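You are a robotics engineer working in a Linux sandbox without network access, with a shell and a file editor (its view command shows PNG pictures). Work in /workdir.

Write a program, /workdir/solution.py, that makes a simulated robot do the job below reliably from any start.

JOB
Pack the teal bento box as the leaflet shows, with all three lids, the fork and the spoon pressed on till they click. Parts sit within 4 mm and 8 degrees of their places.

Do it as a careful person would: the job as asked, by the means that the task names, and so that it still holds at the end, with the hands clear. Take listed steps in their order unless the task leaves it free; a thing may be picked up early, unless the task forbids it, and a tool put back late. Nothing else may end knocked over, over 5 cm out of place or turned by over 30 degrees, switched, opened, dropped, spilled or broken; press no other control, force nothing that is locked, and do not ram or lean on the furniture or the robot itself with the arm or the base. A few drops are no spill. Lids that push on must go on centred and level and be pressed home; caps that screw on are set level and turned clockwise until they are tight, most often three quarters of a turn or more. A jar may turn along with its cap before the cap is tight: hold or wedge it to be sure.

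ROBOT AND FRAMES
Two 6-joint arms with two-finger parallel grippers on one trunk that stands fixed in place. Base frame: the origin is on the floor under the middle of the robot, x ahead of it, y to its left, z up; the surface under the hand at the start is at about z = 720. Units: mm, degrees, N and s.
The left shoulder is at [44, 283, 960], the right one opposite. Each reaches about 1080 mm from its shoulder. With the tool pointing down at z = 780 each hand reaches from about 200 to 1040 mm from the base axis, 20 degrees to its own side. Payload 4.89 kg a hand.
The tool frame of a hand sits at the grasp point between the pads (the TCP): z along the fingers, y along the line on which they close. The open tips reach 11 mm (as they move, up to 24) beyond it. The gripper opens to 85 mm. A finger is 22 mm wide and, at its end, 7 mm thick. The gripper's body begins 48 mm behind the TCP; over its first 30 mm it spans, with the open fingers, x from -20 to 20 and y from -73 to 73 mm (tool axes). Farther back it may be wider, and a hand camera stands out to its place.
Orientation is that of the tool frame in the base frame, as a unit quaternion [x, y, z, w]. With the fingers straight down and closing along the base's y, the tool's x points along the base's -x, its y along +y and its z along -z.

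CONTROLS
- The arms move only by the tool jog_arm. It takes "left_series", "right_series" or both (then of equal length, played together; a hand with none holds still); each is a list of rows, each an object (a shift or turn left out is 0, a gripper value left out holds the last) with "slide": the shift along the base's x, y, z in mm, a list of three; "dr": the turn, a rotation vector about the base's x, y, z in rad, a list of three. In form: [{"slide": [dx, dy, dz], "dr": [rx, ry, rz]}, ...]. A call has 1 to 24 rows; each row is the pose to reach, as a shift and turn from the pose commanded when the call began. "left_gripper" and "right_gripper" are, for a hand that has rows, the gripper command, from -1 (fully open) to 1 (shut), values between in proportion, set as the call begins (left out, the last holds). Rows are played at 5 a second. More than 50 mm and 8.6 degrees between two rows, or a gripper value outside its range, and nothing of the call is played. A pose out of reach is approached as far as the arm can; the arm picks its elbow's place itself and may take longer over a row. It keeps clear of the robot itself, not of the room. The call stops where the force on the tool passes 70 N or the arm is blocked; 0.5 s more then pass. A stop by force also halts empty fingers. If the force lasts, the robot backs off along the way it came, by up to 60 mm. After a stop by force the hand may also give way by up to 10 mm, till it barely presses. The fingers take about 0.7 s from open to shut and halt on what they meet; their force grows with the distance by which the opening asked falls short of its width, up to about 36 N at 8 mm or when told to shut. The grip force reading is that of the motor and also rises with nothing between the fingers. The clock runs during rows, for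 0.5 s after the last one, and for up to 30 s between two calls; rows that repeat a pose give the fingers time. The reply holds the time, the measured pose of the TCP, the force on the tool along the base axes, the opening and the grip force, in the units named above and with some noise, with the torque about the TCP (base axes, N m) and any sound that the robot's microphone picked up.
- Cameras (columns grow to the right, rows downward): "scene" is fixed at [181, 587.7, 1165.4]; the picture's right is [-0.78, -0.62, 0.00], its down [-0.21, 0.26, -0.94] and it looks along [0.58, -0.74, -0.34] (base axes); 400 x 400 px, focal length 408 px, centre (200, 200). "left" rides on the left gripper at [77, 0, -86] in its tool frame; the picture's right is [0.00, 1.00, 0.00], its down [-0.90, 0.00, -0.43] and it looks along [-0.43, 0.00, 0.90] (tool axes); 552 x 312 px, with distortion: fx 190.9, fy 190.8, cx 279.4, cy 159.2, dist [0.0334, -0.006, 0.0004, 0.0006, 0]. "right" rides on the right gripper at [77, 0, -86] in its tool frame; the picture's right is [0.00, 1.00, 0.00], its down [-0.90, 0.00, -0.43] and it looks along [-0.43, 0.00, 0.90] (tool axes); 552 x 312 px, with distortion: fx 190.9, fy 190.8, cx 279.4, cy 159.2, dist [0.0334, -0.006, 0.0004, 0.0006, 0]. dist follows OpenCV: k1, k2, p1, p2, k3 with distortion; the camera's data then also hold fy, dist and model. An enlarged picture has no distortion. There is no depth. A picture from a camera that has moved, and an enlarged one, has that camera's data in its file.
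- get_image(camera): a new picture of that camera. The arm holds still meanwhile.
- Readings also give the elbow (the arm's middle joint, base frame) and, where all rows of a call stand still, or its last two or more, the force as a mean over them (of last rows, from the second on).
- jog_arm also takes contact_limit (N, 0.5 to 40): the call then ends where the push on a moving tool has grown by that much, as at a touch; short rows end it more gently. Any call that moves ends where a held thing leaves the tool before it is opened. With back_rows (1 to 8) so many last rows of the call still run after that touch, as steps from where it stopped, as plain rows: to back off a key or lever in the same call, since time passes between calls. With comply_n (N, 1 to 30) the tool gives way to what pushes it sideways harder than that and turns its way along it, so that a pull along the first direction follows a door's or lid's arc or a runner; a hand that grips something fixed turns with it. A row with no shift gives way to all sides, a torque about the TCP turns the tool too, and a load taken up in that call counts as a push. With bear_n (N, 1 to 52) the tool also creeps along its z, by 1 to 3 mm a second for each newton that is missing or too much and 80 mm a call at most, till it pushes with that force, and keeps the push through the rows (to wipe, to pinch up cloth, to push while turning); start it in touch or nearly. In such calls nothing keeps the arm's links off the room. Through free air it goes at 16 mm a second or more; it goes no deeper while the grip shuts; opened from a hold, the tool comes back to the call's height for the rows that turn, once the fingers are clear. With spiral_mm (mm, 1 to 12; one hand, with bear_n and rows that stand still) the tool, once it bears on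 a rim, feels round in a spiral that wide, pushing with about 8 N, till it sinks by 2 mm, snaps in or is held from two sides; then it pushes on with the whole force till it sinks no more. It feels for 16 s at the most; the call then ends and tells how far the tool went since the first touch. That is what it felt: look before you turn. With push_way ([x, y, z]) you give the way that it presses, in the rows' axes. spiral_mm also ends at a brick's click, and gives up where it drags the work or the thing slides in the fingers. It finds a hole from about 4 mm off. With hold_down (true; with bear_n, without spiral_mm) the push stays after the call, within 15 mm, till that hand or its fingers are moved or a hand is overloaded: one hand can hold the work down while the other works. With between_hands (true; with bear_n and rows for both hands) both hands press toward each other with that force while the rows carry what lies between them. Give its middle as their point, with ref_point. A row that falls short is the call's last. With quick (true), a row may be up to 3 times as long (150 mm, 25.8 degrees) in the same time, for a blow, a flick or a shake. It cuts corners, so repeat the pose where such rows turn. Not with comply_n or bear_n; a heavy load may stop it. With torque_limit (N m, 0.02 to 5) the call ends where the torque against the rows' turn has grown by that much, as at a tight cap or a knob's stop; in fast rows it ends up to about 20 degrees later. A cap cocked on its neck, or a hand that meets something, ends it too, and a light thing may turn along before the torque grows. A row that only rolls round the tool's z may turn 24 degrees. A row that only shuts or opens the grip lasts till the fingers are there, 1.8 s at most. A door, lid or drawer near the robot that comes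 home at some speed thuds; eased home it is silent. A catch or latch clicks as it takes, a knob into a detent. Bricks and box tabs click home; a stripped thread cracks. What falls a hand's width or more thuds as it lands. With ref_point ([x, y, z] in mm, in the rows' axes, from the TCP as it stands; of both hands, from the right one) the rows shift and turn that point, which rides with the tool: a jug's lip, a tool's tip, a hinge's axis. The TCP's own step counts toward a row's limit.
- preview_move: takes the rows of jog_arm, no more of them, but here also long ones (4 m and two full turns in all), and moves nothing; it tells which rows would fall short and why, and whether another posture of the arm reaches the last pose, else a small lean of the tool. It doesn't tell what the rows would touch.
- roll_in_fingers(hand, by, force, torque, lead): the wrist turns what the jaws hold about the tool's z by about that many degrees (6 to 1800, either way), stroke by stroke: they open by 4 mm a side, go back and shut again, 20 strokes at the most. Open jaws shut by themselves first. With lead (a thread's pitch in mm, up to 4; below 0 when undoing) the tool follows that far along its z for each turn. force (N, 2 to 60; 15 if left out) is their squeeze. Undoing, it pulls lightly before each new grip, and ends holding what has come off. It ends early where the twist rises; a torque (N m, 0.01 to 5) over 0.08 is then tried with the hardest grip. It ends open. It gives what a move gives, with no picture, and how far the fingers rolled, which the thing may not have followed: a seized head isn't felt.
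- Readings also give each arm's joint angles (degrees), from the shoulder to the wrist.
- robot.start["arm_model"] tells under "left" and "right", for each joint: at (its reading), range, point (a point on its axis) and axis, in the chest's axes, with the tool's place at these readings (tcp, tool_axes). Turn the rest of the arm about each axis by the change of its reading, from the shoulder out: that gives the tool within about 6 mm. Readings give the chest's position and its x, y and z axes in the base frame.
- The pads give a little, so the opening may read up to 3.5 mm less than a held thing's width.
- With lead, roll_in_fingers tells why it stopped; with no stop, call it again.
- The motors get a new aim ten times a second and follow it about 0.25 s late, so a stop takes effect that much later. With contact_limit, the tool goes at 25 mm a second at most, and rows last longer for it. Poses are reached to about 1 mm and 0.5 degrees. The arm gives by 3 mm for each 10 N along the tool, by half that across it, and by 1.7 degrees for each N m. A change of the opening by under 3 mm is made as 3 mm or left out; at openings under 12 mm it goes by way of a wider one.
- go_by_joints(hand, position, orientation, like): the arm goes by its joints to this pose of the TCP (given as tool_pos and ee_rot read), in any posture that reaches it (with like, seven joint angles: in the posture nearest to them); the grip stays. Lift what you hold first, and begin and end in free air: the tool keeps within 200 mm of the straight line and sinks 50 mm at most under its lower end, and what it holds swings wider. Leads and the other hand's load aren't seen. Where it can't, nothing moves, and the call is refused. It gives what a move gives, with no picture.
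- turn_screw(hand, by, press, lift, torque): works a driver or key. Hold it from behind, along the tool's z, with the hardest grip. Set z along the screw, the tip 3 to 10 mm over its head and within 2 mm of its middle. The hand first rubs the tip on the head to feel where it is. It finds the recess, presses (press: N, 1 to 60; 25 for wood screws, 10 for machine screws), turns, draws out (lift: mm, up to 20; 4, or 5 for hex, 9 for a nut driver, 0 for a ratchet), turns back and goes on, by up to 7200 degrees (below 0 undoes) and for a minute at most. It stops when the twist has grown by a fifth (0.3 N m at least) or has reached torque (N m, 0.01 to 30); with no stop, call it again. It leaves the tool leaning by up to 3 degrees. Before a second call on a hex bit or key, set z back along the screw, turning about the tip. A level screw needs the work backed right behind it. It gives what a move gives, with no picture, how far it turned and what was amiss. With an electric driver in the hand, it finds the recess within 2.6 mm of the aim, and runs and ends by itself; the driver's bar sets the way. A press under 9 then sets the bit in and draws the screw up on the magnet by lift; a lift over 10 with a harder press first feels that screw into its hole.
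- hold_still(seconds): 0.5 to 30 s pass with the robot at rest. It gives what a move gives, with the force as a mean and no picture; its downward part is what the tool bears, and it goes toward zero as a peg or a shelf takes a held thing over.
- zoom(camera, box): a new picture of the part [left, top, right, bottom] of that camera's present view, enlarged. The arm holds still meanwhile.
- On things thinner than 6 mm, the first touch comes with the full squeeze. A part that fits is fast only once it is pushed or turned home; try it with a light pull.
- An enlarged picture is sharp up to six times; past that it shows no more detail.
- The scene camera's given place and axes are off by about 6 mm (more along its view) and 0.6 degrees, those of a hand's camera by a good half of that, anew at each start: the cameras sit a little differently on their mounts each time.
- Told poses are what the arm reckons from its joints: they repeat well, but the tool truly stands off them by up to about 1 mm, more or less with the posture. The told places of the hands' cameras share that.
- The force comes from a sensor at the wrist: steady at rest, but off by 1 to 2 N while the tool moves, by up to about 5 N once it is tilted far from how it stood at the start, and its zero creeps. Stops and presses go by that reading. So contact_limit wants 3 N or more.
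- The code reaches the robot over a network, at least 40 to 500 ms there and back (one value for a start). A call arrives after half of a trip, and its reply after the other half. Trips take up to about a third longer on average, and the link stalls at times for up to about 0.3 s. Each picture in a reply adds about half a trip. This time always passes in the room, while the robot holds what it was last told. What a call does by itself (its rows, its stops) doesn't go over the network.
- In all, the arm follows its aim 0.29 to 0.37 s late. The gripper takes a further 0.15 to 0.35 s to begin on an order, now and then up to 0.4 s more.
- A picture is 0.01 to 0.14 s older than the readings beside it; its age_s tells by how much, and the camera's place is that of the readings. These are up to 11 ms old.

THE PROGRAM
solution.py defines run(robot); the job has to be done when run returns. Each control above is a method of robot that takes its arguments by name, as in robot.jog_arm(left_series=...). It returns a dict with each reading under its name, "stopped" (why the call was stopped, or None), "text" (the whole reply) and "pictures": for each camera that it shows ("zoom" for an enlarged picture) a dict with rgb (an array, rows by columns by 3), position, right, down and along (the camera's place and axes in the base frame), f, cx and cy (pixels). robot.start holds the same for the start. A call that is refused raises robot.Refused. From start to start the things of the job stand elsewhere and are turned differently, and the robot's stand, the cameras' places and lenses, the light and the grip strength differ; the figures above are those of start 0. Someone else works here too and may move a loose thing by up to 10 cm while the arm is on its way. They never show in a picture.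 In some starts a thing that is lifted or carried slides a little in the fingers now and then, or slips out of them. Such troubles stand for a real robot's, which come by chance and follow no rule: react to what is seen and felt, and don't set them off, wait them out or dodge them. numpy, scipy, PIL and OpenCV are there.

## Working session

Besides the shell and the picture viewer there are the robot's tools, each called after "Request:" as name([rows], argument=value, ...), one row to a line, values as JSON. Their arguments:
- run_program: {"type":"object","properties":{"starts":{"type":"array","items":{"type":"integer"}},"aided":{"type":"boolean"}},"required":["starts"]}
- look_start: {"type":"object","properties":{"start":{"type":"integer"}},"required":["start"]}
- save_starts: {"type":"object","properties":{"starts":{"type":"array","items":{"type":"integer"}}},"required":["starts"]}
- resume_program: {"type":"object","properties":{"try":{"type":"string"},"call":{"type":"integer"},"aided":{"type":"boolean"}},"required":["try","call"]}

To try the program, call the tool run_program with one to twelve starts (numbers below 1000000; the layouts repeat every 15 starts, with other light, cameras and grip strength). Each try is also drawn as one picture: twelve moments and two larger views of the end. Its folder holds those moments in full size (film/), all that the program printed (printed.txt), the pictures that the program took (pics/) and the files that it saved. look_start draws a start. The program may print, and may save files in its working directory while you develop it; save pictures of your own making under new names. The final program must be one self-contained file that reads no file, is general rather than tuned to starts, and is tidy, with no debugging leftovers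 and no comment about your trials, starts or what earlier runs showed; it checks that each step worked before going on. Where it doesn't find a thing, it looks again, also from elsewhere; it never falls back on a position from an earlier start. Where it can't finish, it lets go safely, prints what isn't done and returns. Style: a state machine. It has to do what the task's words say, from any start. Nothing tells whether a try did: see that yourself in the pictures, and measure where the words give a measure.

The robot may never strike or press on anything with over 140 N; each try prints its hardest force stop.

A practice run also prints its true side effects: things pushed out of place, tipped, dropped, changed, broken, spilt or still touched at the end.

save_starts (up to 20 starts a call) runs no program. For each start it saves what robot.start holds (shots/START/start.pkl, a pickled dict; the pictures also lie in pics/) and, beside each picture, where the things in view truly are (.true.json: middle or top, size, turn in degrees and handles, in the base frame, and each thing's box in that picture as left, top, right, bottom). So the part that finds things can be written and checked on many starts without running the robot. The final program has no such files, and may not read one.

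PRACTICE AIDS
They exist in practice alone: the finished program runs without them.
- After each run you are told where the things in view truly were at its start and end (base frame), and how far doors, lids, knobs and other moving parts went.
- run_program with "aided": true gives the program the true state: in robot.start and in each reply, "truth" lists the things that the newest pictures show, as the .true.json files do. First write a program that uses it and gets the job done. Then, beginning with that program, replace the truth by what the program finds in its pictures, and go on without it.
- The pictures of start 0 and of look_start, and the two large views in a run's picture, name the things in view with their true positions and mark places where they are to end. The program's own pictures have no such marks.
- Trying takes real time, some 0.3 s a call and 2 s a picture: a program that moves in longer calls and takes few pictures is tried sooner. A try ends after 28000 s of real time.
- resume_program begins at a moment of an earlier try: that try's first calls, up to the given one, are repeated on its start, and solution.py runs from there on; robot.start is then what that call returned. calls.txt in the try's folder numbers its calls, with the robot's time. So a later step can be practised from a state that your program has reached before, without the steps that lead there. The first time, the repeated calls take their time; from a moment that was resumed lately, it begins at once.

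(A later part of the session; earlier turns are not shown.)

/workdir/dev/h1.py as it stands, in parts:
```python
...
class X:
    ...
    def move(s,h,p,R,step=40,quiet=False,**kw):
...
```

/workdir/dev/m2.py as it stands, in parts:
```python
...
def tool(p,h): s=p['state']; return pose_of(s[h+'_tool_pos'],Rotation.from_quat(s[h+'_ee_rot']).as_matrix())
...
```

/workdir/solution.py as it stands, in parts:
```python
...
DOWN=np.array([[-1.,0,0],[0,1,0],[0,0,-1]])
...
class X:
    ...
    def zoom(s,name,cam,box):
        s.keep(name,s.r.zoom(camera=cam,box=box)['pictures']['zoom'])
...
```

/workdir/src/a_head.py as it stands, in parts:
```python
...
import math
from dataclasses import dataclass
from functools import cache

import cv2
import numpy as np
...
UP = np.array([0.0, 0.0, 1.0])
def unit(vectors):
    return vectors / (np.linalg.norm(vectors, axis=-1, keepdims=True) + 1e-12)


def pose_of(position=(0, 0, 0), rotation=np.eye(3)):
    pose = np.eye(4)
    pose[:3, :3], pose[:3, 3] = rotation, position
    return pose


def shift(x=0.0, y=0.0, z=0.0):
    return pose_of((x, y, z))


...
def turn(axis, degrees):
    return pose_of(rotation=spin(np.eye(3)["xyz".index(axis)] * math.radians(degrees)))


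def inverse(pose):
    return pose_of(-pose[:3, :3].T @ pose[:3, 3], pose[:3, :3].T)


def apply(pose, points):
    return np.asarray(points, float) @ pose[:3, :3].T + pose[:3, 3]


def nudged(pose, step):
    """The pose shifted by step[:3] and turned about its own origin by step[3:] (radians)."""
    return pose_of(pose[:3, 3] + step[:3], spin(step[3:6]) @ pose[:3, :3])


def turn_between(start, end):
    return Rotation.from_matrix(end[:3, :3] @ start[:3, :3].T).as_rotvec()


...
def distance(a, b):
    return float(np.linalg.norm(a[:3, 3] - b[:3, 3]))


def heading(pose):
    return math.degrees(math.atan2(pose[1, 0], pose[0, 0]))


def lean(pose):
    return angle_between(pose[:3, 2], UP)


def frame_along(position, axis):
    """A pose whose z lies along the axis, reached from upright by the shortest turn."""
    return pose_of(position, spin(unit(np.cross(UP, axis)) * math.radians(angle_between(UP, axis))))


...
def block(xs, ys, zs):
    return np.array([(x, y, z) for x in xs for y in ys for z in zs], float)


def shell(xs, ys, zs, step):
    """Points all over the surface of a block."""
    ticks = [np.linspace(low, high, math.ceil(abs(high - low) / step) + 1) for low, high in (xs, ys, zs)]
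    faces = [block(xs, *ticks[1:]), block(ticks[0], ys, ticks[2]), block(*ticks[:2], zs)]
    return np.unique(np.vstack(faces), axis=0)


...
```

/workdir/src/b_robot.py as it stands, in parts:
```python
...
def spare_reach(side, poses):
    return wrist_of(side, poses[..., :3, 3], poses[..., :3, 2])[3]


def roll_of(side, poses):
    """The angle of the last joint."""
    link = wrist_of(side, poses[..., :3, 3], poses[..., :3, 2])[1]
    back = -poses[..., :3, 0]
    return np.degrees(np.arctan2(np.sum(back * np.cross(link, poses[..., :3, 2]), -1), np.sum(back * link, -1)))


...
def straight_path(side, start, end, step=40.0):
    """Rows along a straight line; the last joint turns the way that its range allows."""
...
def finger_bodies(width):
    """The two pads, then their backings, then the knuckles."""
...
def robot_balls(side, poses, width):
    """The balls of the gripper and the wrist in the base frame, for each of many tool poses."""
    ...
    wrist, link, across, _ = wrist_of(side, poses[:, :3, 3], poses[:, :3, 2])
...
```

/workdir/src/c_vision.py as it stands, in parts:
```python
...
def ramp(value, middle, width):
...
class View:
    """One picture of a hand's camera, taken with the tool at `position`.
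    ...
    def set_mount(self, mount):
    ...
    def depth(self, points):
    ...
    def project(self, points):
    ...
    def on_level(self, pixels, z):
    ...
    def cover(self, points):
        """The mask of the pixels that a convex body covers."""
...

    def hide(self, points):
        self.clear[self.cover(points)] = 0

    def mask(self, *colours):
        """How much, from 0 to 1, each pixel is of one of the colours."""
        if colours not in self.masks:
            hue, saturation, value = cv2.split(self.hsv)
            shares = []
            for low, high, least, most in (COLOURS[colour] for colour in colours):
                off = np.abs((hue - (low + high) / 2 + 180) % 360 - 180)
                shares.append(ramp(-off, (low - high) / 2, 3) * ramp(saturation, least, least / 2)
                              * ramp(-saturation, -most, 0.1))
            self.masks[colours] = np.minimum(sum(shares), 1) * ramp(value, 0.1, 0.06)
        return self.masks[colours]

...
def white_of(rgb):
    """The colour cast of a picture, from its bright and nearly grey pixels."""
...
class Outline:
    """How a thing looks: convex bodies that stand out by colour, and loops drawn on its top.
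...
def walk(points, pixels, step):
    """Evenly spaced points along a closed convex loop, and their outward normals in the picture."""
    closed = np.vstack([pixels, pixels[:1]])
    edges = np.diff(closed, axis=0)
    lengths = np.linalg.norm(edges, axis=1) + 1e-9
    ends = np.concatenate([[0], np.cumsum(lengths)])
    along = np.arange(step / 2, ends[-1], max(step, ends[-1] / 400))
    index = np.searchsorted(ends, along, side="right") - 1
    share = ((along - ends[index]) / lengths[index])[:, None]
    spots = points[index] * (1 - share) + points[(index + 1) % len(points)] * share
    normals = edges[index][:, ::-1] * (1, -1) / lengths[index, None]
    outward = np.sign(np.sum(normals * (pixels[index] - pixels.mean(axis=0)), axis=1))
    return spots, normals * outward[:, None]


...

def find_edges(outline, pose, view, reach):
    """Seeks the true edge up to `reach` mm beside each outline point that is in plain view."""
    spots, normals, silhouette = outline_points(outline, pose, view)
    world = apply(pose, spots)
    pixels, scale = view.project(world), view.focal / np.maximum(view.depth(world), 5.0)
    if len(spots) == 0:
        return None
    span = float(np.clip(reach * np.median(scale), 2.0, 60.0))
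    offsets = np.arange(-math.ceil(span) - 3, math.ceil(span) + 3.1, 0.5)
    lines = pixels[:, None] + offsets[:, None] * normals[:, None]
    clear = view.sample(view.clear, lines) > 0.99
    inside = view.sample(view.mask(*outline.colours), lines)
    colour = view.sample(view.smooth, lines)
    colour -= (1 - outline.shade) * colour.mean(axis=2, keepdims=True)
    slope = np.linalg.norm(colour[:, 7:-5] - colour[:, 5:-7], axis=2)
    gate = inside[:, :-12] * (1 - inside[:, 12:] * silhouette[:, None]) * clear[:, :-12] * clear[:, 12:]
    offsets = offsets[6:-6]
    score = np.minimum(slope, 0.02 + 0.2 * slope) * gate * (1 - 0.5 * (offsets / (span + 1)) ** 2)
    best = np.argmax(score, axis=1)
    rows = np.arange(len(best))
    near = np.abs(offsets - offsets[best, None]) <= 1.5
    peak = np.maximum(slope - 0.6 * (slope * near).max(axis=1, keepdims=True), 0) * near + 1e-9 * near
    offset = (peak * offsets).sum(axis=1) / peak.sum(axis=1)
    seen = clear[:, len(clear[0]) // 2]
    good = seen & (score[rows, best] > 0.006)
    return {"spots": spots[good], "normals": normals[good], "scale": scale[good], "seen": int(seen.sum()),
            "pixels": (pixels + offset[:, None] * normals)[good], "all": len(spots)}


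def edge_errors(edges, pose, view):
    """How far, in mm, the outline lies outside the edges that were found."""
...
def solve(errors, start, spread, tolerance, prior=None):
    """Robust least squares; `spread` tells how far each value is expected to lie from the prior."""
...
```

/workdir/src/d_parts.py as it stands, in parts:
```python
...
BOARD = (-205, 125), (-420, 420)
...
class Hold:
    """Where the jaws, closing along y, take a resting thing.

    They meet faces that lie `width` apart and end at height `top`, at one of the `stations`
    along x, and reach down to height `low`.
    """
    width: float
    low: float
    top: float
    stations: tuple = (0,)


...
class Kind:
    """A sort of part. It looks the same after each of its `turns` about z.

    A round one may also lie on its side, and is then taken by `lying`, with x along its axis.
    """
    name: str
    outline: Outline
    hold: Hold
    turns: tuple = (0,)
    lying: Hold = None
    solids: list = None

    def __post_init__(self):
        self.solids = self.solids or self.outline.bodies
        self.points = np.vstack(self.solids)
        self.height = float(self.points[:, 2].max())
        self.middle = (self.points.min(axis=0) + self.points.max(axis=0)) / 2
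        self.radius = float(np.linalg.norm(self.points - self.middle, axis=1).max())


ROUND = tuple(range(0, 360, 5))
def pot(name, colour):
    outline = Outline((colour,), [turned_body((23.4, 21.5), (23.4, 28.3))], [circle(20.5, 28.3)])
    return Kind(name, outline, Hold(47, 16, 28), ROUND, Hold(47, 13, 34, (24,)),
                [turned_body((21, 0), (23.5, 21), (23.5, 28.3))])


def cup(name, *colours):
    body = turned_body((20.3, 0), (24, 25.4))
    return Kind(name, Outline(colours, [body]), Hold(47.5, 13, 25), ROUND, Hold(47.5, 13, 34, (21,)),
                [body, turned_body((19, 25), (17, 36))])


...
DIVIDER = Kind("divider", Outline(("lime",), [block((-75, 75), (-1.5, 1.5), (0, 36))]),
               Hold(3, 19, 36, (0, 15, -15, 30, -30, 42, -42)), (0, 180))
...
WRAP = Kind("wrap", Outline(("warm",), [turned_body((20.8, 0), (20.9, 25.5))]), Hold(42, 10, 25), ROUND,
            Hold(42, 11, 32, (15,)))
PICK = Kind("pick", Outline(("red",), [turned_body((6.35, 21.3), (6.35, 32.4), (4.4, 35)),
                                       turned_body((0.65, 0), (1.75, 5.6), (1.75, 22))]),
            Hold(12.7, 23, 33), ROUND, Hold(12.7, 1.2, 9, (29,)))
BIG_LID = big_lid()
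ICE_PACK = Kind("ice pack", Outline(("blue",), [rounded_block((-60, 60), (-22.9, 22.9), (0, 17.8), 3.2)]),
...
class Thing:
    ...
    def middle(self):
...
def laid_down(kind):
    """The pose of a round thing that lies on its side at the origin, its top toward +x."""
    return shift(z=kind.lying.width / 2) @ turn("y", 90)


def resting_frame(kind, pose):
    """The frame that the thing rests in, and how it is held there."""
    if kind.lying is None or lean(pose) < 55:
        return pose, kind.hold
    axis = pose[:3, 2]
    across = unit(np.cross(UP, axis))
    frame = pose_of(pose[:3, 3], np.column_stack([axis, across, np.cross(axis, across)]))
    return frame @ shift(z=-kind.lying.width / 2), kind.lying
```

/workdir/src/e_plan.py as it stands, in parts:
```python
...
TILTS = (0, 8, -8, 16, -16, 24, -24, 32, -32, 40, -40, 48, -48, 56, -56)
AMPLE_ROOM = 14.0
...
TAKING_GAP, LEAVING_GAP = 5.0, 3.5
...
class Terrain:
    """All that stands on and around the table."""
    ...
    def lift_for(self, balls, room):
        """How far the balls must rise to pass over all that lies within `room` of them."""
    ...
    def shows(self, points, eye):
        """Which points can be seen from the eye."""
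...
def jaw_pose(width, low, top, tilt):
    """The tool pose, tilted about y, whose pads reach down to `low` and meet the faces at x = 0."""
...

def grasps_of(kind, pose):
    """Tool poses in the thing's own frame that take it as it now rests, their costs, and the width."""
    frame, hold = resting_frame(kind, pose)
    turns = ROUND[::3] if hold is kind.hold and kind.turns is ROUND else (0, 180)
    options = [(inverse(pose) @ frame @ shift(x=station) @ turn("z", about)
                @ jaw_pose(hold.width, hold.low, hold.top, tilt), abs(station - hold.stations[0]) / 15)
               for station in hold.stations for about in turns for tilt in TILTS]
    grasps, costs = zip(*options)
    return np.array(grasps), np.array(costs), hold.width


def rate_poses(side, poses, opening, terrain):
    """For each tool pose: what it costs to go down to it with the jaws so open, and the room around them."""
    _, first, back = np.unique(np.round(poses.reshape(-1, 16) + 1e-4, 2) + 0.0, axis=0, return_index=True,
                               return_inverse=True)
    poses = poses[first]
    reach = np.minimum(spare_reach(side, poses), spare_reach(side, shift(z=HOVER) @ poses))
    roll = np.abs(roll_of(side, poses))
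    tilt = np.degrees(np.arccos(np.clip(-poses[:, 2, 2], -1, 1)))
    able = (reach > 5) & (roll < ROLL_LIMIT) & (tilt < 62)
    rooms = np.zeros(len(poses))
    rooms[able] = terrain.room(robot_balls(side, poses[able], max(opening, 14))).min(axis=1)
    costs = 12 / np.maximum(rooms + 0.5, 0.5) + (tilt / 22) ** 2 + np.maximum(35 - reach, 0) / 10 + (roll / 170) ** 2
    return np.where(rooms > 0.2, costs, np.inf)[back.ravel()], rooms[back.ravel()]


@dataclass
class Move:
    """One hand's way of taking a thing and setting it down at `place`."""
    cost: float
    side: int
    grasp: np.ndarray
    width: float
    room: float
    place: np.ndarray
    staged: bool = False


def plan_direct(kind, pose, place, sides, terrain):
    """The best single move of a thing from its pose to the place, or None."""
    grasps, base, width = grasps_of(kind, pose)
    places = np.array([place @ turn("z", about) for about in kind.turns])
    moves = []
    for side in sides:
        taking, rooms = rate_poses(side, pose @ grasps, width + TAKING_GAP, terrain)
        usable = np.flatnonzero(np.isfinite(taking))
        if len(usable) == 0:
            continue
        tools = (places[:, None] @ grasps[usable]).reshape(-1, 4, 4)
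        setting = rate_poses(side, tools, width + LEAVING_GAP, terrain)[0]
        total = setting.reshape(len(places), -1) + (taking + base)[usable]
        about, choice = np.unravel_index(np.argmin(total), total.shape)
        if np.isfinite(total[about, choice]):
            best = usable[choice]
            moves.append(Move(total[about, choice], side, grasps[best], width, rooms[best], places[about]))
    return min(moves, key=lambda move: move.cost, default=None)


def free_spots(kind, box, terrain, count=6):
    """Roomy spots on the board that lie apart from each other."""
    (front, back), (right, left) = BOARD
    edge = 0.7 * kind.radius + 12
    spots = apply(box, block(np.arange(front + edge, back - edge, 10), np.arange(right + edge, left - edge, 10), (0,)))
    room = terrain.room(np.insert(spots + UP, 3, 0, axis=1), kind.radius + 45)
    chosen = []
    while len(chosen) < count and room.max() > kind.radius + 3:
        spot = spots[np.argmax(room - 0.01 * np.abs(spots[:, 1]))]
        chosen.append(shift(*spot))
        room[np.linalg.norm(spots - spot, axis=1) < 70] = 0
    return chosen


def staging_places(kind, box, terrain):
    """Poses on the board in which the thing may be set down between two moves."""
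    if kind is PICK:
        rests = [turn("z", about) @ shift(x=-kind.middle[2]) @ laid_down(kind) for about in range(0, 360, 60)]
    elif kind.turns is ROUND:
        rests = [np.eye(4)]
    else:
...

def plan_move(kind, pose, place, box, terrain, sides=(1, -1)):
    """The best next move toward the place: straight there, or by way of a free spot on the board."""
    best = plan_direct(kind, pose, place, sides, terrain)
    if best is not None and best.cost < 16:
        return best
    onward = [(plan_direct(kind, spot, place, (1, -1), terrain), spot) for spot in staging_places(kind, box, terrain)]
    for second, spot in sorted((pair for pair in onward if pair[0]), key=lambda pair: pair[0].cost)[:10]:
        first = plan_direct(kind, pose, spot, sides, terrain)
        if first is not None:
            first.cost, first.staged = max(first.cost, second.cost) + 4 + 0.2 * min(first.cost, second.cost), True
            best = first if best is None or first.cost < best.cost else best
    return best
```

View /tmp/m.png

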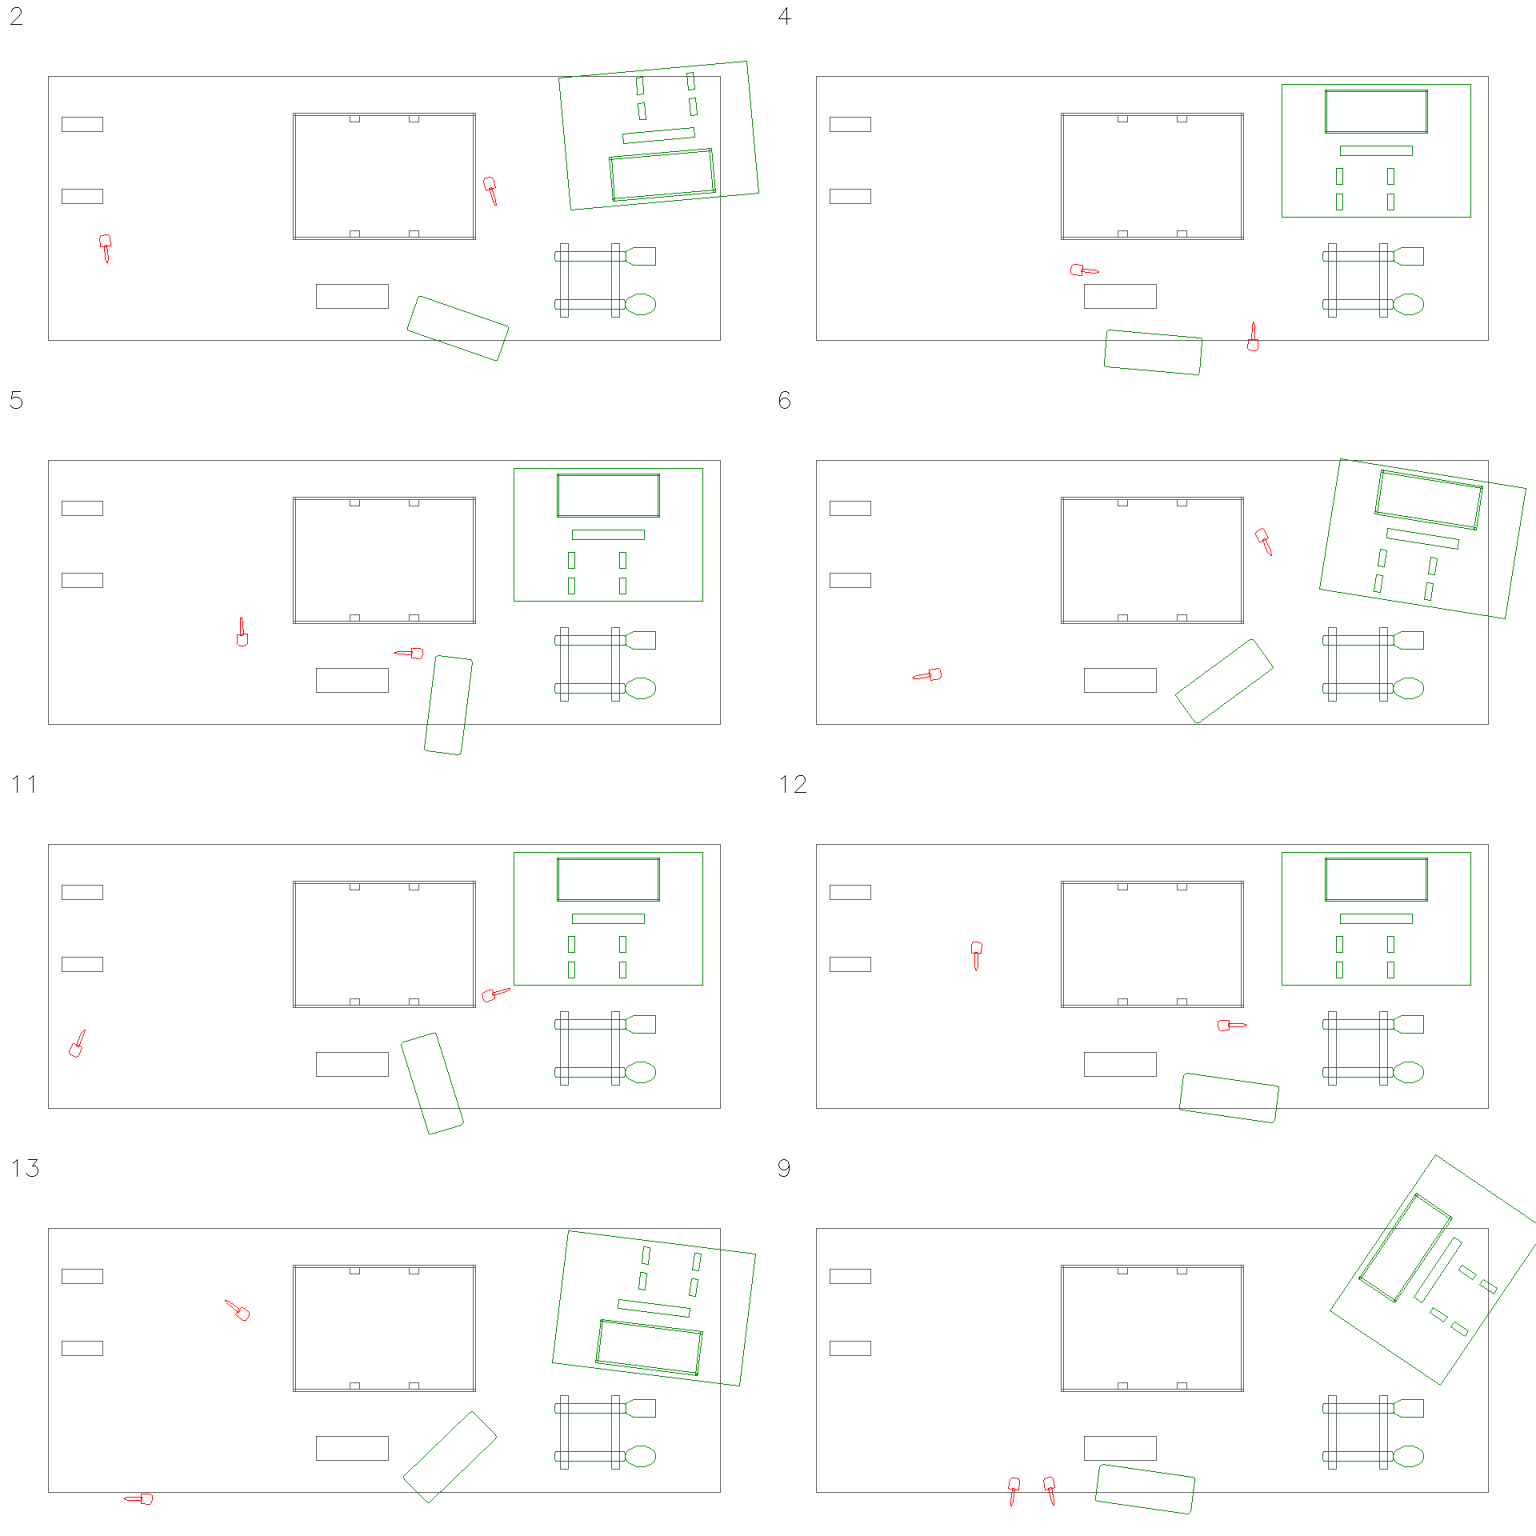

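```bash
cd /workdir && python - <<'E'
s=open('src/d_parts.py').read()
s=s.replace('''    along x, and reach down to height `low`.
    """
    width: float
    low: float
    top: float
    stations: tuple = (0,)
''','''    along x, and reach down to height `low`. A hold with `lengthwise` closes along x about that
    point instead, and its stations lie along y.
    """
    width: float
    low: float
    top: float
    stations: tuple = (0,)
    lengthwise: float = None
''')
s=s.replace("is then taken by `lying`, with x along its axis.","is then taken by one of the holds in `lying`,\n    with x along its axis.")
s=s.replace("    lying: Hold = None\n","    lying: tuple = ()\n")
s=s.replace("Hold(47, 13, 34, (24,)),","[Hold(47, 13, 34, (24,))],").replace("Hold(47.5, 13, 34, (21,)),","[Hold(47.5, 13, 34, (21,))],").replace("Hold(42, 11, 32, (15,)))","[Hold(42, 11, 32, (15,))])")
s=s.replace("Hold(12.7, 23, 33), ROUND, Hold(12.7, 1.2, 9, (29,)))","Hold(12.7, 23, 33), ROUND,\n            [Hold(12.7, 1.2, 9, (29, 25, 21)), Hold(35, 1.2, 9, (0, 5, -5), 17.5), Hold(3.5, 1.2, 8, (7,))])")
s=s.replace("kind.lying.width","kind.hold.width")
s=s.replace('''and how it is held there."""
    if kind.lying is None or lean(pose) < 55:
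        return pose, kind.hold
''','''and the holds that it offers there."""
    if not kind.lying or lean(pose) < 55:
        return pose, [kind.hold]
''')
open('src/d_parts.py','w').write(s)
s=open('src/e_plan.py').read()
i=s.index('def grasps_of'); j=s.index('def rate_poses')
s=s[:i]+'''def grasps_of(kind, frame, hold):
    """The tool poses of a hold on a thing that rests in the frame, and what each costs."""
    if hold.lengthwise is not None:
        frame = frame @ shift(x=hold.lengthwise) @ turn("z", 90)
    turns = ROUND[::3] if hold is kind.hold and kind.turns is ROUND else (0, 180)
    options = [(frame @ shift(x=station) @ turn("z", about) @ jaw_pose(hold.width, hold.low, hold.top, tilt),
                abs(station - hold.stations[0]) / (3 if kind is PICK else 15))
               for station in hold.stations for about in turns for tilt in TILTS]
    return [np.array(column) for column in zip(*options)]


'''+s[j:]
s=s.replace("12 / np.maximum(rooms + 0.5, 0.5)","18 / np.maximum(rooms + 0.3, 0.3)")
i=s.index('def plan_direct'); j=s.index('def plan_move')
s=s[:i]+'''def plan_direct(kind, pose, place, sides, terrain):
    """The best single move of a thing from its pose to the place, or None."""
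    frame, holds = resting_frame(kind, pose)
    turns = kind.turns if lean(place) < 55 else (0,)
    places = np.array([place @ turn("z", about) for about in turns])
    if lean(place) >= 55:
        places = places @ inverse(resting_frame(kind, place)[0]) @ place @ inverse(pose) @ frame @ inverse(frame) @ pose
    moves = []
    for (rank, hold), side in product(enumerate(holds), sides):
        tools, base = grasps_of(kind, frame, hold)
        taking, rooms = rate_poses(side, tools, hold.width + TAKING_GAP, terrain)
        usable = np.isfinite(taking)
        if not usable.any():
            continue
        grasps = inverse(pose) @ tools[usable]
        setting = rate_poses(side, (places[:, None] @ grasps).reshape(-1, 4, 4), hold.width + LEAVING_GAP, terrain)[0]
        total = setting.reshape(len(places), -1) + (taking + base)[usable] + 4 * rank
        about, best = np.unravel_index(np.argmin(total), total.shape)
        if np.isfinite(total[about, best]):
            moves.append(Move(total[about, best], side, grasps[best], hold.width, rooms[usable][best], places[about]))
    return min(moves, key=lambda move: move.cost, default=None)


def staging_places(kind, box, terrain):
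    """Poses on free spots of the board in which the thing may be set down between two moves."""
    if kind is DIVIDER:
        return []
    if kind is PICK:
        rests = [turn("z", about) @ shift(x=-kind.middle[2]) @ laid_down(kind) for about in range(0, 360, 60)]
    else:
        rests = [turn("z", about) for about in range(0, 360 // len(kind.turns), 45)]
    (front, back), (right, left) = BOARD
    edge = min(kind.radius + 5, 65)
    grid = apply(box, block(np.arange(front + edge, back - edge, 12), np.arange(right + edge, left - edge, 12), (0,)))
    low, high = kind.points.min(axis=0), kind.points.max(axis=0)
    places = []
    for rest in rests:
        footprint = apply(rest, shell(*zip(low, high), 16)) * (1, 1, 0)
        balls = np.insert(grid[:, None] + np.unique(footprint.round(1), axis=0) + 10 * UP, 3, 8, axis=2)
        room = terrain.room(balls, 30.0).min(axis=1)
        for _ in range(max(3, 6 // len(rests))):
            if room.max() > 0:
                spot = grid[np.argmax(room - 0.005 * np.abs(grid[:, 1]))]
                places.append(shift(*spot) @ rest)
                room[np.linalg.norm(grid - spot, axis=1) < 90] = 0
    return places


'''+s[j:]
s=s.replace('''    turns = kind.turns if lean(place) < 55 else (0,)
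    places = np.array([place @ turn("z", about) for about in turns])
    if lean(place) >= 55:
        places = places @ inverse(resting_frame(kind, place)[0]) @ place @ inverse(pose) @ frame @ inverse(frame) @ pose
''','''    places = like_places(kind, place)
''')
s=s.replace("def plan_direct(",'''def like_places(kind, place):
    return np.array([place @ turn("z", about) for about in kind.turns])


def plan_direct(''')
s=s.replace("best.cost < 16","best.cost < 15")
open('src/e_plan.py','w').write(s)
s=open('src/a_head.py').read()
s=s.replace("from functools import cache\n","from functools import cache\nfrom itertools import product\n")
open('src/a_head.py','w').write(s)
E
(python dev/t1.py 0 2 4 5 6 > /tmp/a.txt &  python dev/t1.py 9 11 12 13 7 > /tmp/b.txt; wait); cat /tmp/a.txt /tmp/b.txt
```

```text
0 [ 797. -180.] 16s divid:R5/24/14.0 divid:L4/16/14.0 peppe:R7/16/4.3 tofu :L11/16/2.4 pot l:R9/0/2.0 pot l:R10/8/1.9 carro:R5/0/4.2 brocc:R6/0/4.3 wrap:R4/0/6.6 wrap:R4/0/6.6 pick:R12/50/8.0 pick:R16s/0/14.0 big l:R3/0/14.0 ice p:R5/0/5.0 fork:R6/0/4.5 spoon:R6/0/4.1
2 [797. -30.] 13s divid:L3/0/14.0 divid:L3/0/14.0 peppe:L6/16/4.3 tofu :L5/0/4.7 pot l:R9/0/2.0 pot l:L9/0/2.0 carro:L6/0/4.2 brocc:L5/0/4.3 wrap:L4/0/6.6 wrap:R4/0/6.6 pick:L11/42/14.0 pick:R17s/1/14.0 big l:R3/0/14.0 ice p:R5/0/5.0 fork:R6/0/4.5 spoon:R6/0/4.1
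4 [847. -30.] 12s divid:L4/16/14.0 divid:L3/8/14.0 peppe:L8/24/3.7 tofu :L7/8/3.2 pot l:R9/0/2.0 pot l:L12/0/2.0 carro:L8/8/3.5 brocc:L5/0/4.3 wrap:L5/8/5.0 wrap:L4/0/6.4 pick:R11/42/14.0 pick:L17s/0/14.0 big l:R3/0/14.0 ice p:R7/16/5.0 fork:R6/0/4.5 spoon:R6/0/4.1
5 [897. -80.] 13s divid:L7/24/14.0 divid:L5/16/14.0 peppe:L11s/16/14.0 tofu :L10s/24/14.0 pot l:R10/8/1.9 pot l:L14s/0/14.0 carro:R8/16/2.8 brocc:L10/8/2.7 wrap:R7/24/4.8 wrap:R5/8/4.5 pick:R11/42/14.0 pick:R21s/0/14.0 big l:R4/16/14.0 ice p:R11/24/5.0 fork:R6/0/4.5 spoon:R6/0/4.1
6 [ 897. -180.] 11s divid:R13/32/10.3 divid:L9/24/13.0 peppe:R5/0/4.7 tofu :R5/0/4.7 pot l:R9/0/2.0 pot l:L14s/32/14.0 carro:R7/8/3.5 brocc:R9/16/2.8 wrap:R6/8/6.0 wrap:R5/8/6.0 pick:R11/42/14.0 pick:R17s/1/14.0 big l:R3/0/14.0 ice p:R8/16/5.0 fork:R6/0/4.5 spoon:R6/0/4.1
9 [897. -30.] 8s divid:L5/24/14.0 divid:L4/16/14.0 peppe:L13/32/3.0 tofu :L10/16/2.4 pot l:R15/16/1.7 pot l:L14s/0/14.0 carro:L10/24/2.8 brocc:L8/8/2.7 wrap:L7/16/3.9 wrap:L4/0/6.4 pick:L12/50/8.0 pick:L11/50/10.4 big l:R10s/8/14.0 ice p:R15/32/5.0 fork:R6/8/4.5 spoon:R6/0/4.1
11 [897. -80.] 16s divid:L7/24/14.0 divid:L5/16/14.0 peppe:R8/24/3.7 tofu :L10s/24/14.0 pot l:R10/8/1.9 pot l:R10/0/2.0 carro:R8/16/2.8 brocc:L10/8/2.7 wrap:R7/24/4.8 wrap:L5/8/4.5 pick:L16s/0/14.0 pick:R17s/16/14.0 big l:R4/16/14.0 ice p:R11/24/5.0 fork:R6/0/4.5 spoon:R6/0/4.1
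12 [797. -30.] 20s divid:L3/0/14.0 divid:L3/0/14.0 peppe:L6/16/4.3 tofu :L5/0/4.7 pot l:R9/0/2.0 pot l:L9/0/2.0 carro:R5/0/4.2 brocc:L5/0/4.3 wrap:L4/0/6.6 wrap:R4/0/6.6 pick:L16s/0/14.0 pick:L17s/1/14.0 big l:R3/0/14.0 ice p:R5/0/5.0 fork:R6/0/4.5 spoon:R6/0/4.1
13 [ 797. -130.] 21s divid:L4/16/14.0 divid:L3/8/14.0 peppe:R8/24/3.7 tofu :L8/8/3.2 pot l:R9/0/2.0 pot l:R9/0/2.0 carro:R5/0/4.2 brocc:L6/0/4.3 wrap:R4/8/6.0 wrap:L4/0/6.4 pick:R16s/0/14.0 pick:L19s/1/14.0 big l:R3/0/14.0 ice p:R5/0/5.0 fork:R6/0/4.5 spoon:R6/0/4.1
7 [ 897. -130.] 2s divid:L10/32/14.0 divid:L6/24/14.0 peppe:R14/32/3.0 tofu :L12s/24/14.0 pot l:R10/8/1.9 pot l:R10/8/1.9 carro:R9/16/2.8 brocc:R12/24/2.8 wrap:R6/16/4.9 wrap:L6/8/4.5 pick:R11/42/14.0 pick:R12/50/10.4 big l:R3/8/14.0 ice p:R10/24/5.0 fork:R6/0/4.5 spoon:R6/0/4.1
```

```bash
cd /workdir && python - <<'E'
s=open('src/e_plan.py').read()
s=s.replace('''def like_places(kind, place):
    return np.array([place @ turn("z", about) for about in kind.turns])


''','').replace("places = like_places(kind, place)",'places = np.array([place @ turn("z", about) for about in kind.turns])')
open('src/e_plan.py','w').write(s)
s=open('src/c_vision.py').read()
s=s.replace('''        if colours not in self.masks:
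            hue, saturation, value = cv2.split(self.hsv)
''','''        hue, saturation, value = np.moveaxis(self.hsv, 2, 0)
        if colours == ("dark",):
            return np.maximum(ramp(-saturation, -0.33, 0.15) * ramp(-value, -0.52, 0.1), ramp(-value, -0.13, 0.04))
        if colours not in self.masks:
''')
s=s.replace('''def find_edges(outline, pose, view, reach):''','''def find_edges(outline, pose, view, reach, terrain=None):''')
s=s.replace('''    world = apply(pose, spots)
    pixels, scale = view.project(world), view.focal / np.maximum(view.depth(world), 5.0)
    if len(spots) == 0:
        return None
''','''    world = apply(pose, spots)
    pixels, scale = view.project(world), view.focal / np.maximum(view.depth(world), 5.0)
''')
s=s.replace('''    seen = clear[:, len(clear[0]) // 2]
''','''    seen = clear[:, len(clear[0]) // 2 - 6] & clear[:, len(clear[0]) // 2 + 6]
    if terrain is not None:
        seen &= terrain.shows(world, view.eye)
''')
s=s.replace("along = np.arange(step / 2, ends[-1], max(step, ends[-1] / 400))","along = np.linspace(0, ends[-1], int(np.clip(ends[-1] / step, 8, 300)), endpoint=False)")
s=s.rstrip('\n')+'''


@dataclass
class Fit:
    """A fitted pose, the share of its visible outline that lies on edges, and the share that is visible."""
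    pose: np.ndarray
    match: float
    shown: float


def fit(outline, pose, views, spread, reach, terrain=None, axes=np.eye(3)):
    """Moves the outline onto the edges in the views, from up to `reach` mm off.

    `spread` is how far it is expected to move along and about the `axes`, in mm and degrees.
    """
    def moved(step):
        return nudged(pose, np.concatenate([axes @ step[:3], axes @ step[3:]]))

    def errors(step):
        return np.concatenate([edge_errors(edges, moved(step), view) for edges, view in zip(found, views)])

    spread = np.concatenate([spread[:3], np.radians(spread[3:])]) + 1e-6
    values = np.zeros(6)
    for span in [reach, *np.geomspace(reach, 1.2, 2 + round(math.log2(reach)))]:
        found = [find_edges(outline, moved(values), view, span, terrain) for view in views]
        values = solve(errors, values, spread, span / 2)
    tolerance = np.maximum(0.6, 1 / np.concatenate([edges["scale"] for edges in found]))
    seen, count = (sum(edges[key] for edges in found) for key in ("seen", "all"))
    return Fit(moved(values), np.sum(np.abs(errors(values)) < tolerance) / max(seen, 20), seen / count)
'''
open('src/c_vision.py','w').write(s)
E
cat > src/f_hand.py <<'E'


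# ---------------------------------------------------------------------------------------------
# A hand with its camera
# ---------------------------------------------------------------------------------------------

class Blocked(Exception):
    """A move did not end where it should."""


class Hand:
    """One arm: its readings, its moves and its pictures."""

    def __init__(self, robot, name):
        self.robot, self.name = robot, name
        self.side = 1 if name == "left" else -1
        self.lens = robot.start["pictures"][name]
        self.mount, self.white = np.zeros(7), None
        self.heard = ""
        self.read(robot.start)

    def read(self, reply):
        rotation = Rotation.from_quat(reply[self.name + "_ee_rot"]).as_matrix()
        self.pose = pose_of(reply[self.name + "_tool_pos"], rotation)
        self.width = float(np.clip(reply[self.name + "_grip_width"], 0, FULLY_OPEN + 1))
        self.force = np.array(reply[self.name + "_contact_force"])

    def play(self, poses, opening=None, **options):
        """Moves through the poses; returns why the move was stopped, or None."""
        if opening is not None:
            options[self.name + "_gripper"] = float(np.clip(1 - 2 * opening / FULLY_OPEN, -1, 1))
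        for first in range(0, len(poses), 24):
            rows = [{"slide": (pose[:3, 3] - self.pose[:3, 3]).tolist(), "dr": turn_between(self.pose, pose).tolist()}
                    for pose in poses[first:first + 24]]
            reply = self.robot.jog_arm(**{self.name + "_series": rows}, **options)
            self.read(reply)
            self.heard += reply["text"]
            if reply["stopped"]:
                return reply["stopped"]
        return None

    def grip(self, opening):
        self.play([self.pose] * 4, opening)

    def slide(self, goal, step=25.0, **options):
        """Moves in a straight line and settles there."""
        return self.play(straight_path(self.side, self.pose, goal, step) + [goal], **options)

    def within_reach(self, pose, spare=4.0):
        """The pose, drawn level toward the shoulder as far as it takes to reach it."""
        inward = shift(*(2 * unit((SHOULDER * (1, self.side, 1) - pose[:3, 3]) * (1, 1, 0))))
        for _ in range(200):
            if spare_reach(self.side, pose) >= spare:
                break
            pose = inward @ pose
        return pose

    def path_through(self, corners, step=40.0):
        return [row for start, end in zip(corners, corners[1:]) for row in straight_path(self.side, start, end, step)]

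    def level_for(self, corners, terrain, opening, load):
        """The height of the TCP at which the hand and its load clear all along the way."""
        rows = np.array(corners[:1] + self.path_through(corners, 20.0))
        rows[:, 2, 3] = 0
        balls = robot_balls(self.side, rows, opening).reshape(-1, 4)
        carried = np.insert(np.vstack([apply(row, load) for row in rows]), 3, 0, axis=1)
        return terrain.lift_for(np.vstack([balls, carried]), 12.0) + 12.0

    def travel(self, goal, terrain, opening=None, load=np.zeros((0, 3))):
        """Goes up, across and down to the goal; `load` holds points on the held thing, in the tool frame."""
        routes = []
        for back in (0, 70, 140):
            detour = [shift(x=-back) @ self.pose, shift(x=-back) @ goal] if back else []
            corners = [self.pose] + detour + [goal]
            level = self.level_for(corners, terrain, max(self.width, opening or 0), load)
            routes.append((max(level, self.pose[2, 3], goal[2, 3], BOARD_Z + 140) + back / 10, level, corners))
        _, level, corners = min(routes, key=lambda route: route[0])
        high = [self.within_reach(shift(z=max(level - corner[2, 3], 0)) @ corner) for corner in corners]
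        rows = []
        for leg in ([self.pose, high[0]], high, [high[-1], goal]):
            if distance(leg[0], leg[-1]) > 0.5 or leg is high:
                rows += [self.within_reach(row, 1.0) for row in self.path_through(leg) + [leg[-1]]]
        stopped = self.play(rows + [goal], opening)
        if stopped or distance(self.pose, goal) > 5:
            raise Blocked(stopped or "the hand fell short of its goal")

    def viewpoint(self, eye, target, terrain, roll):
        """A tool pose whose camera looks at the target from the eye, or from as near it as the arm gets."""
        inward = 20 * unit((SHOULDER * (1, self.side, 1) - eye) * (1, 1, 0))
        options = []
        for steps in range(16):
            place = eye + steps * inward
            camera = frame_along(place, target - place + (1e-3, 0, 0))
            poses = np.array([camera @ turn("z", about) @ inverse(CAMERA) for about in range(0, 360, 10)])
            rolls, tilts = roll_of(self.side, poses), np.degrees(np.arccos(-poses[:, 2, 2]))
            able = (spare_reach(self.side, poses) > 25) & (np.abs(rolls) < ROLL_LIMIT) & (tilts < 60)
            able &= terrain.room(robot_balls(self.side, poses, FULLY_OPEN) - (0, 0, 20, 0)).min(axis=1) >= AMPLE_ROOM
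            costs = steps + np.abs(rolls - roll) / 30 + (tilts / 45) ** 2
            options += list(zip(costs[able], poses[able]))
        if not options:
            raise Blocked("there is no way to look at that spot")
        return min(options, key=lambda option: option[0])[1]

    def picture(self, left, top, right, bottom):
        """An enlarged picture of that part of the camera's view, with the fingers marked as hiding it."""
        reply = self.robot.zoom(camera=self.name, box=[int(left), int(top), int(right), int(bottom)])
        picture = reply["pictures"]["zoom"]
        if self.white is None:
            self.white = white_of(picture["rgb"])
        view = View(picture, self.pose[:3, 3], self.mount, self.white)
        view.width, self.pose = self.width, view.tool
        for body in finger_bodies(self.width):
            view.hide(apply(view.tool, body), 1.5)
        return view

    def look_at(self, points):
        """A picture that shows the points as large as it can."""
        rows, columns = np.shape(self.lens["rgb"])[:2]
        local = apply(inverse(self.pose @ CAMERA @ nudged(np.eye(4), self.mount)), points)
        pixels = local[:, :2] / np.maximum(local[:, 2:], 30) * self.lens["f"] + (self.lens["cx"], self.lens["cy"])
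        low, high = np.clip([pixels.min(axis=0), pixels.max(axis=0)], 0, (columns, rows))
        half = np.clip(np.max((high - low + 8) / (columns, rows)), 0.2, 0.8) * np.array([columns, rows]) / 2
        middle = np.clip((low + high) / 2, half, (columns, rows) - half)
        return self.picture(*(middle - half), *(middle + half))
E
python - <<'E'
s=open('/workdir/src/c_vision.py').read()
s=s.replace('''    def hide(self, points):
        self.clear[self.cover(points)] = 0
''','''    def hide(self, points, margin=0.0):
        """Marks what a convex body hides, and `margin` mm around it."""
        spread = block(*[(-margin, margin)] * 3)
        self.clear[self.cover((points[:, None] + spread).reshape(-1, 3))] = 0
''')
open('/workdir/src/c_vision.py','w').write(s)
E
cat > src/g_find.py <<'E'


# ---------------------------------------------------------------------------------------------
# Finding the box and the parts
# ---------------------------------------------------------------------------------------------

def find_box(view):
    """The box's pose from one picture, or None."""
    teal = ((view.mask("teal") > 0.5) & (view.clear > 0)).astype(np.uint8)
    count, labels, stats, _ = cv2.connectedComponentsWithStats(teal)
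    for label in 1 + np.argsort(-stats[1:count, cv2.CC_STAT_AREA])[:3]:
        points = view.on_level(np.argwhere(labels == label)[:, ::-1], BOARD_Z + RIM / 2)
        middle, _, angle = cv2.minAreaRect(points[:, :2].astype(np.float32))
        starts = [shift(*middle, BOARD_Z) @ turn("z", (about + 90) % 180 - 90) for about in (angle, angle + 90)]
        best = max((fit(BOX, start, [view], (30, 30, 8, 0, 0, 10), 25) for start in starts), key=lambda one: one.match)
        if best.match > 0.55 and best.shown > 0.6:
            return shift(z=BOARD_Z - best.pose[2, 3]) @ best.pose
    return None


def calibrate(views, box):
    """Fits the camera's mount and the box's pose to pictures of the box and the hand's own pads."""
    def errors(values):
        for view in views + pad_views:
            view.set_mount(values[:7])
        pose = nudged(box, values[7:])
        return np.concatenate([edge_errors(edges, pose, view) for edges, view in zip(on_box, views)]
                              + [edge_errors(edges, view.tool, view) for edges, view in zip(on_pads, pad_views)])

    spread = np.array([4, 4, 4, 0.01, 0.01, 0.01, 0.004, 15, 15, 0.3, 1e-6, 1e-6, 0.03])
    values, pad_views = np.zeros(13), [copy(view) for view in views]
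    for reach in (12, 9, 6, 4, 3, 2, 1.5, 1.2):
        on_box, on_pads = [], []
        for view, pad_view in zip(views, pad_views):
            bodies = finger_bodies(view.width)
            for one, hiding, margin in ((view, bodies, reach / 2), (pad_view, bodies[2:], 1.0)):
                one.set_mount(values[:7])
                one.clear = np.ones_like(one.clear)
                for body in hiding:
                    one.hide(apply(one.tool, body), margin)
            on_box.append(find_edges(BOX, nudged(box, values[7:]), view, reach))
            on_pads.append(find_edges(Outline(("dark",), bodies[:2], shade=1), view.tool, pad_view, reach * 0.7))
        values = solve(errors, values, spread, reach / 2)
    seen = sum(edges["seen"] for edges in on_box + on_pads)
    return values[:7], Fit(nudged(box, values[7:]), np.sum(np.abs(errors(values)) < 0.8) / max(seen, 1), 1.0)
E
cat > src/h_task.py <<'E'


class Packer:
    def __init__(self, robot):
        self.robot = robot
        self.hands = {side: Hand(robot, name) for side, name in ((1, "left"), (-1, "right"))}
        self.box, self.boxes, self.things = None, {}, []

    def terrain(self, *without):
        return Terrain(self.box, [thing for thing in self.things if thing not in without])

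    def park(self, hand):
        home = shift(430, 450 * hand.side, 1030) @ DOWN
        if distance(hand.pose, home) > 20:
            hand.travel(home, self.terrain())

    def start(self):
        for hand in self.hands.values():
            hand.slide(shift(430, 450 * hand.side, 1030) @ DOWN, 40)
        hand = self.hands[-1]
        for y in (-80, 150, -300):
            hand.slide(shift(640, y, 1080) @ DOWN, 40)
            self.box = find_box(hand.picture(60, 60, 500, 309))
            if self.box is not None:
                break
        self.views = {}
        for hand in (self.hands[-1], self.hands[1]):
            views = []
            for (x, y, z), roll, opening in (((-90, 0, 290), 0, 85), ((0, 90, 300), -80, 70), ((-60, 30, 420), 0, 55),
                                             ((-40, -60, 290), 80, 40), ((30, 20, 330), 155, 25)):
                eye = self.box[:3, 3] + (x, y * hand.side, z)
                hand.travel(hand.viewpoint(eye, self.box[:3, 3] + 40 * UP, self.terrain(), roll * hand.side), self.terrain(), opening)
                views.append(hand.picture(130, 80, 430, 250))
            hand.mount, found = calibrate(views, self.box)
            self.box = self.boxes[hand.side] = found.pose
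            print(hand.name, hand.mount[:3].round(2), np.degrees(hand.mount[3:6]).round(2), (100 * hand.mount[6]).round(2), found.pose[:3, 3].round(2), round(heading(found.pose), 2), round(found.match, 2))
            self.views[hand.name] = []
            for x, y in ((70, 110), (50, 365), (-160, 365), (-160, 110)):
                target = self.box[:3, 3] + (x, y * hand.side, 0)
                hand.travel(hand.viewpoint(target + 390 * UP, target, self.terrain(), roll_of(hand.side, hand.pose)), self.terrain(), 85)
                self.views[hand.name].append(hand.picture(135, 78, 425, 242))
            self.park(hand)


def run(robot):
    Packer(robot).start()
E
sed -i 's/^from dataclasses import dataclass/from copy import copy\nfrom dataclasses import dataclass/' src/a_head.py
cat > dev/dbg.py <<'E'


# ---- development only ----
import pickle as _pk
_shots=[]
_picture=Hand.picture
class _Spy:
    def __init__(s,r): s._r=r; s.start=r.start; s.Refused=r.Refused; s.last=r.start; s.n=0; s.truth={}
    def __getattr__(s,k):
        f=getattr(s._r,k)
        def g(**kw):
            s.last=f(**kw); s.n+=1
            if s.last.get('truth'): s.truth=s.last['truth']
            return s.last
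        return g
def _pic(self,*b):
    v=_picture(self,*b); p=dict(self.robot.last['pictures']['zoom'])
    p['jpg']=cv2.imencode('.png',np.asarray(p.pop('rgb')))[1]
    _shots.append(dict(p=p,pos=v.tool[:3,3].copy(),mount=self.mount.copy(),white=self.white,w=self.width,hand=self.name,call=self.robot.n,truth=self.robot.last.get('truth')))
    return v
Hand.picture=_pic
_run=run
def run(robot):
    np.set_printoptions(precision=1,suppress=True,linewidth=200)
    try: _run(_Spy(robot))
    finally: _pk.dump(_shots,open('shots.pkl','wb'))
E
cat > dev/build.sh <<'E'
#!/bin/bash
cd /workdir; cat src/[a-y]_*.py > solution.py
[ "$1" = final ] || cat dev/dbg.py $1 >> solution.py
python -m py_compile solution.py && wc -l solution.py; rm -rf __pycache__
E
chmod +x dev/build.sh; dev/build.sh
```

```text
993 solution.py
```

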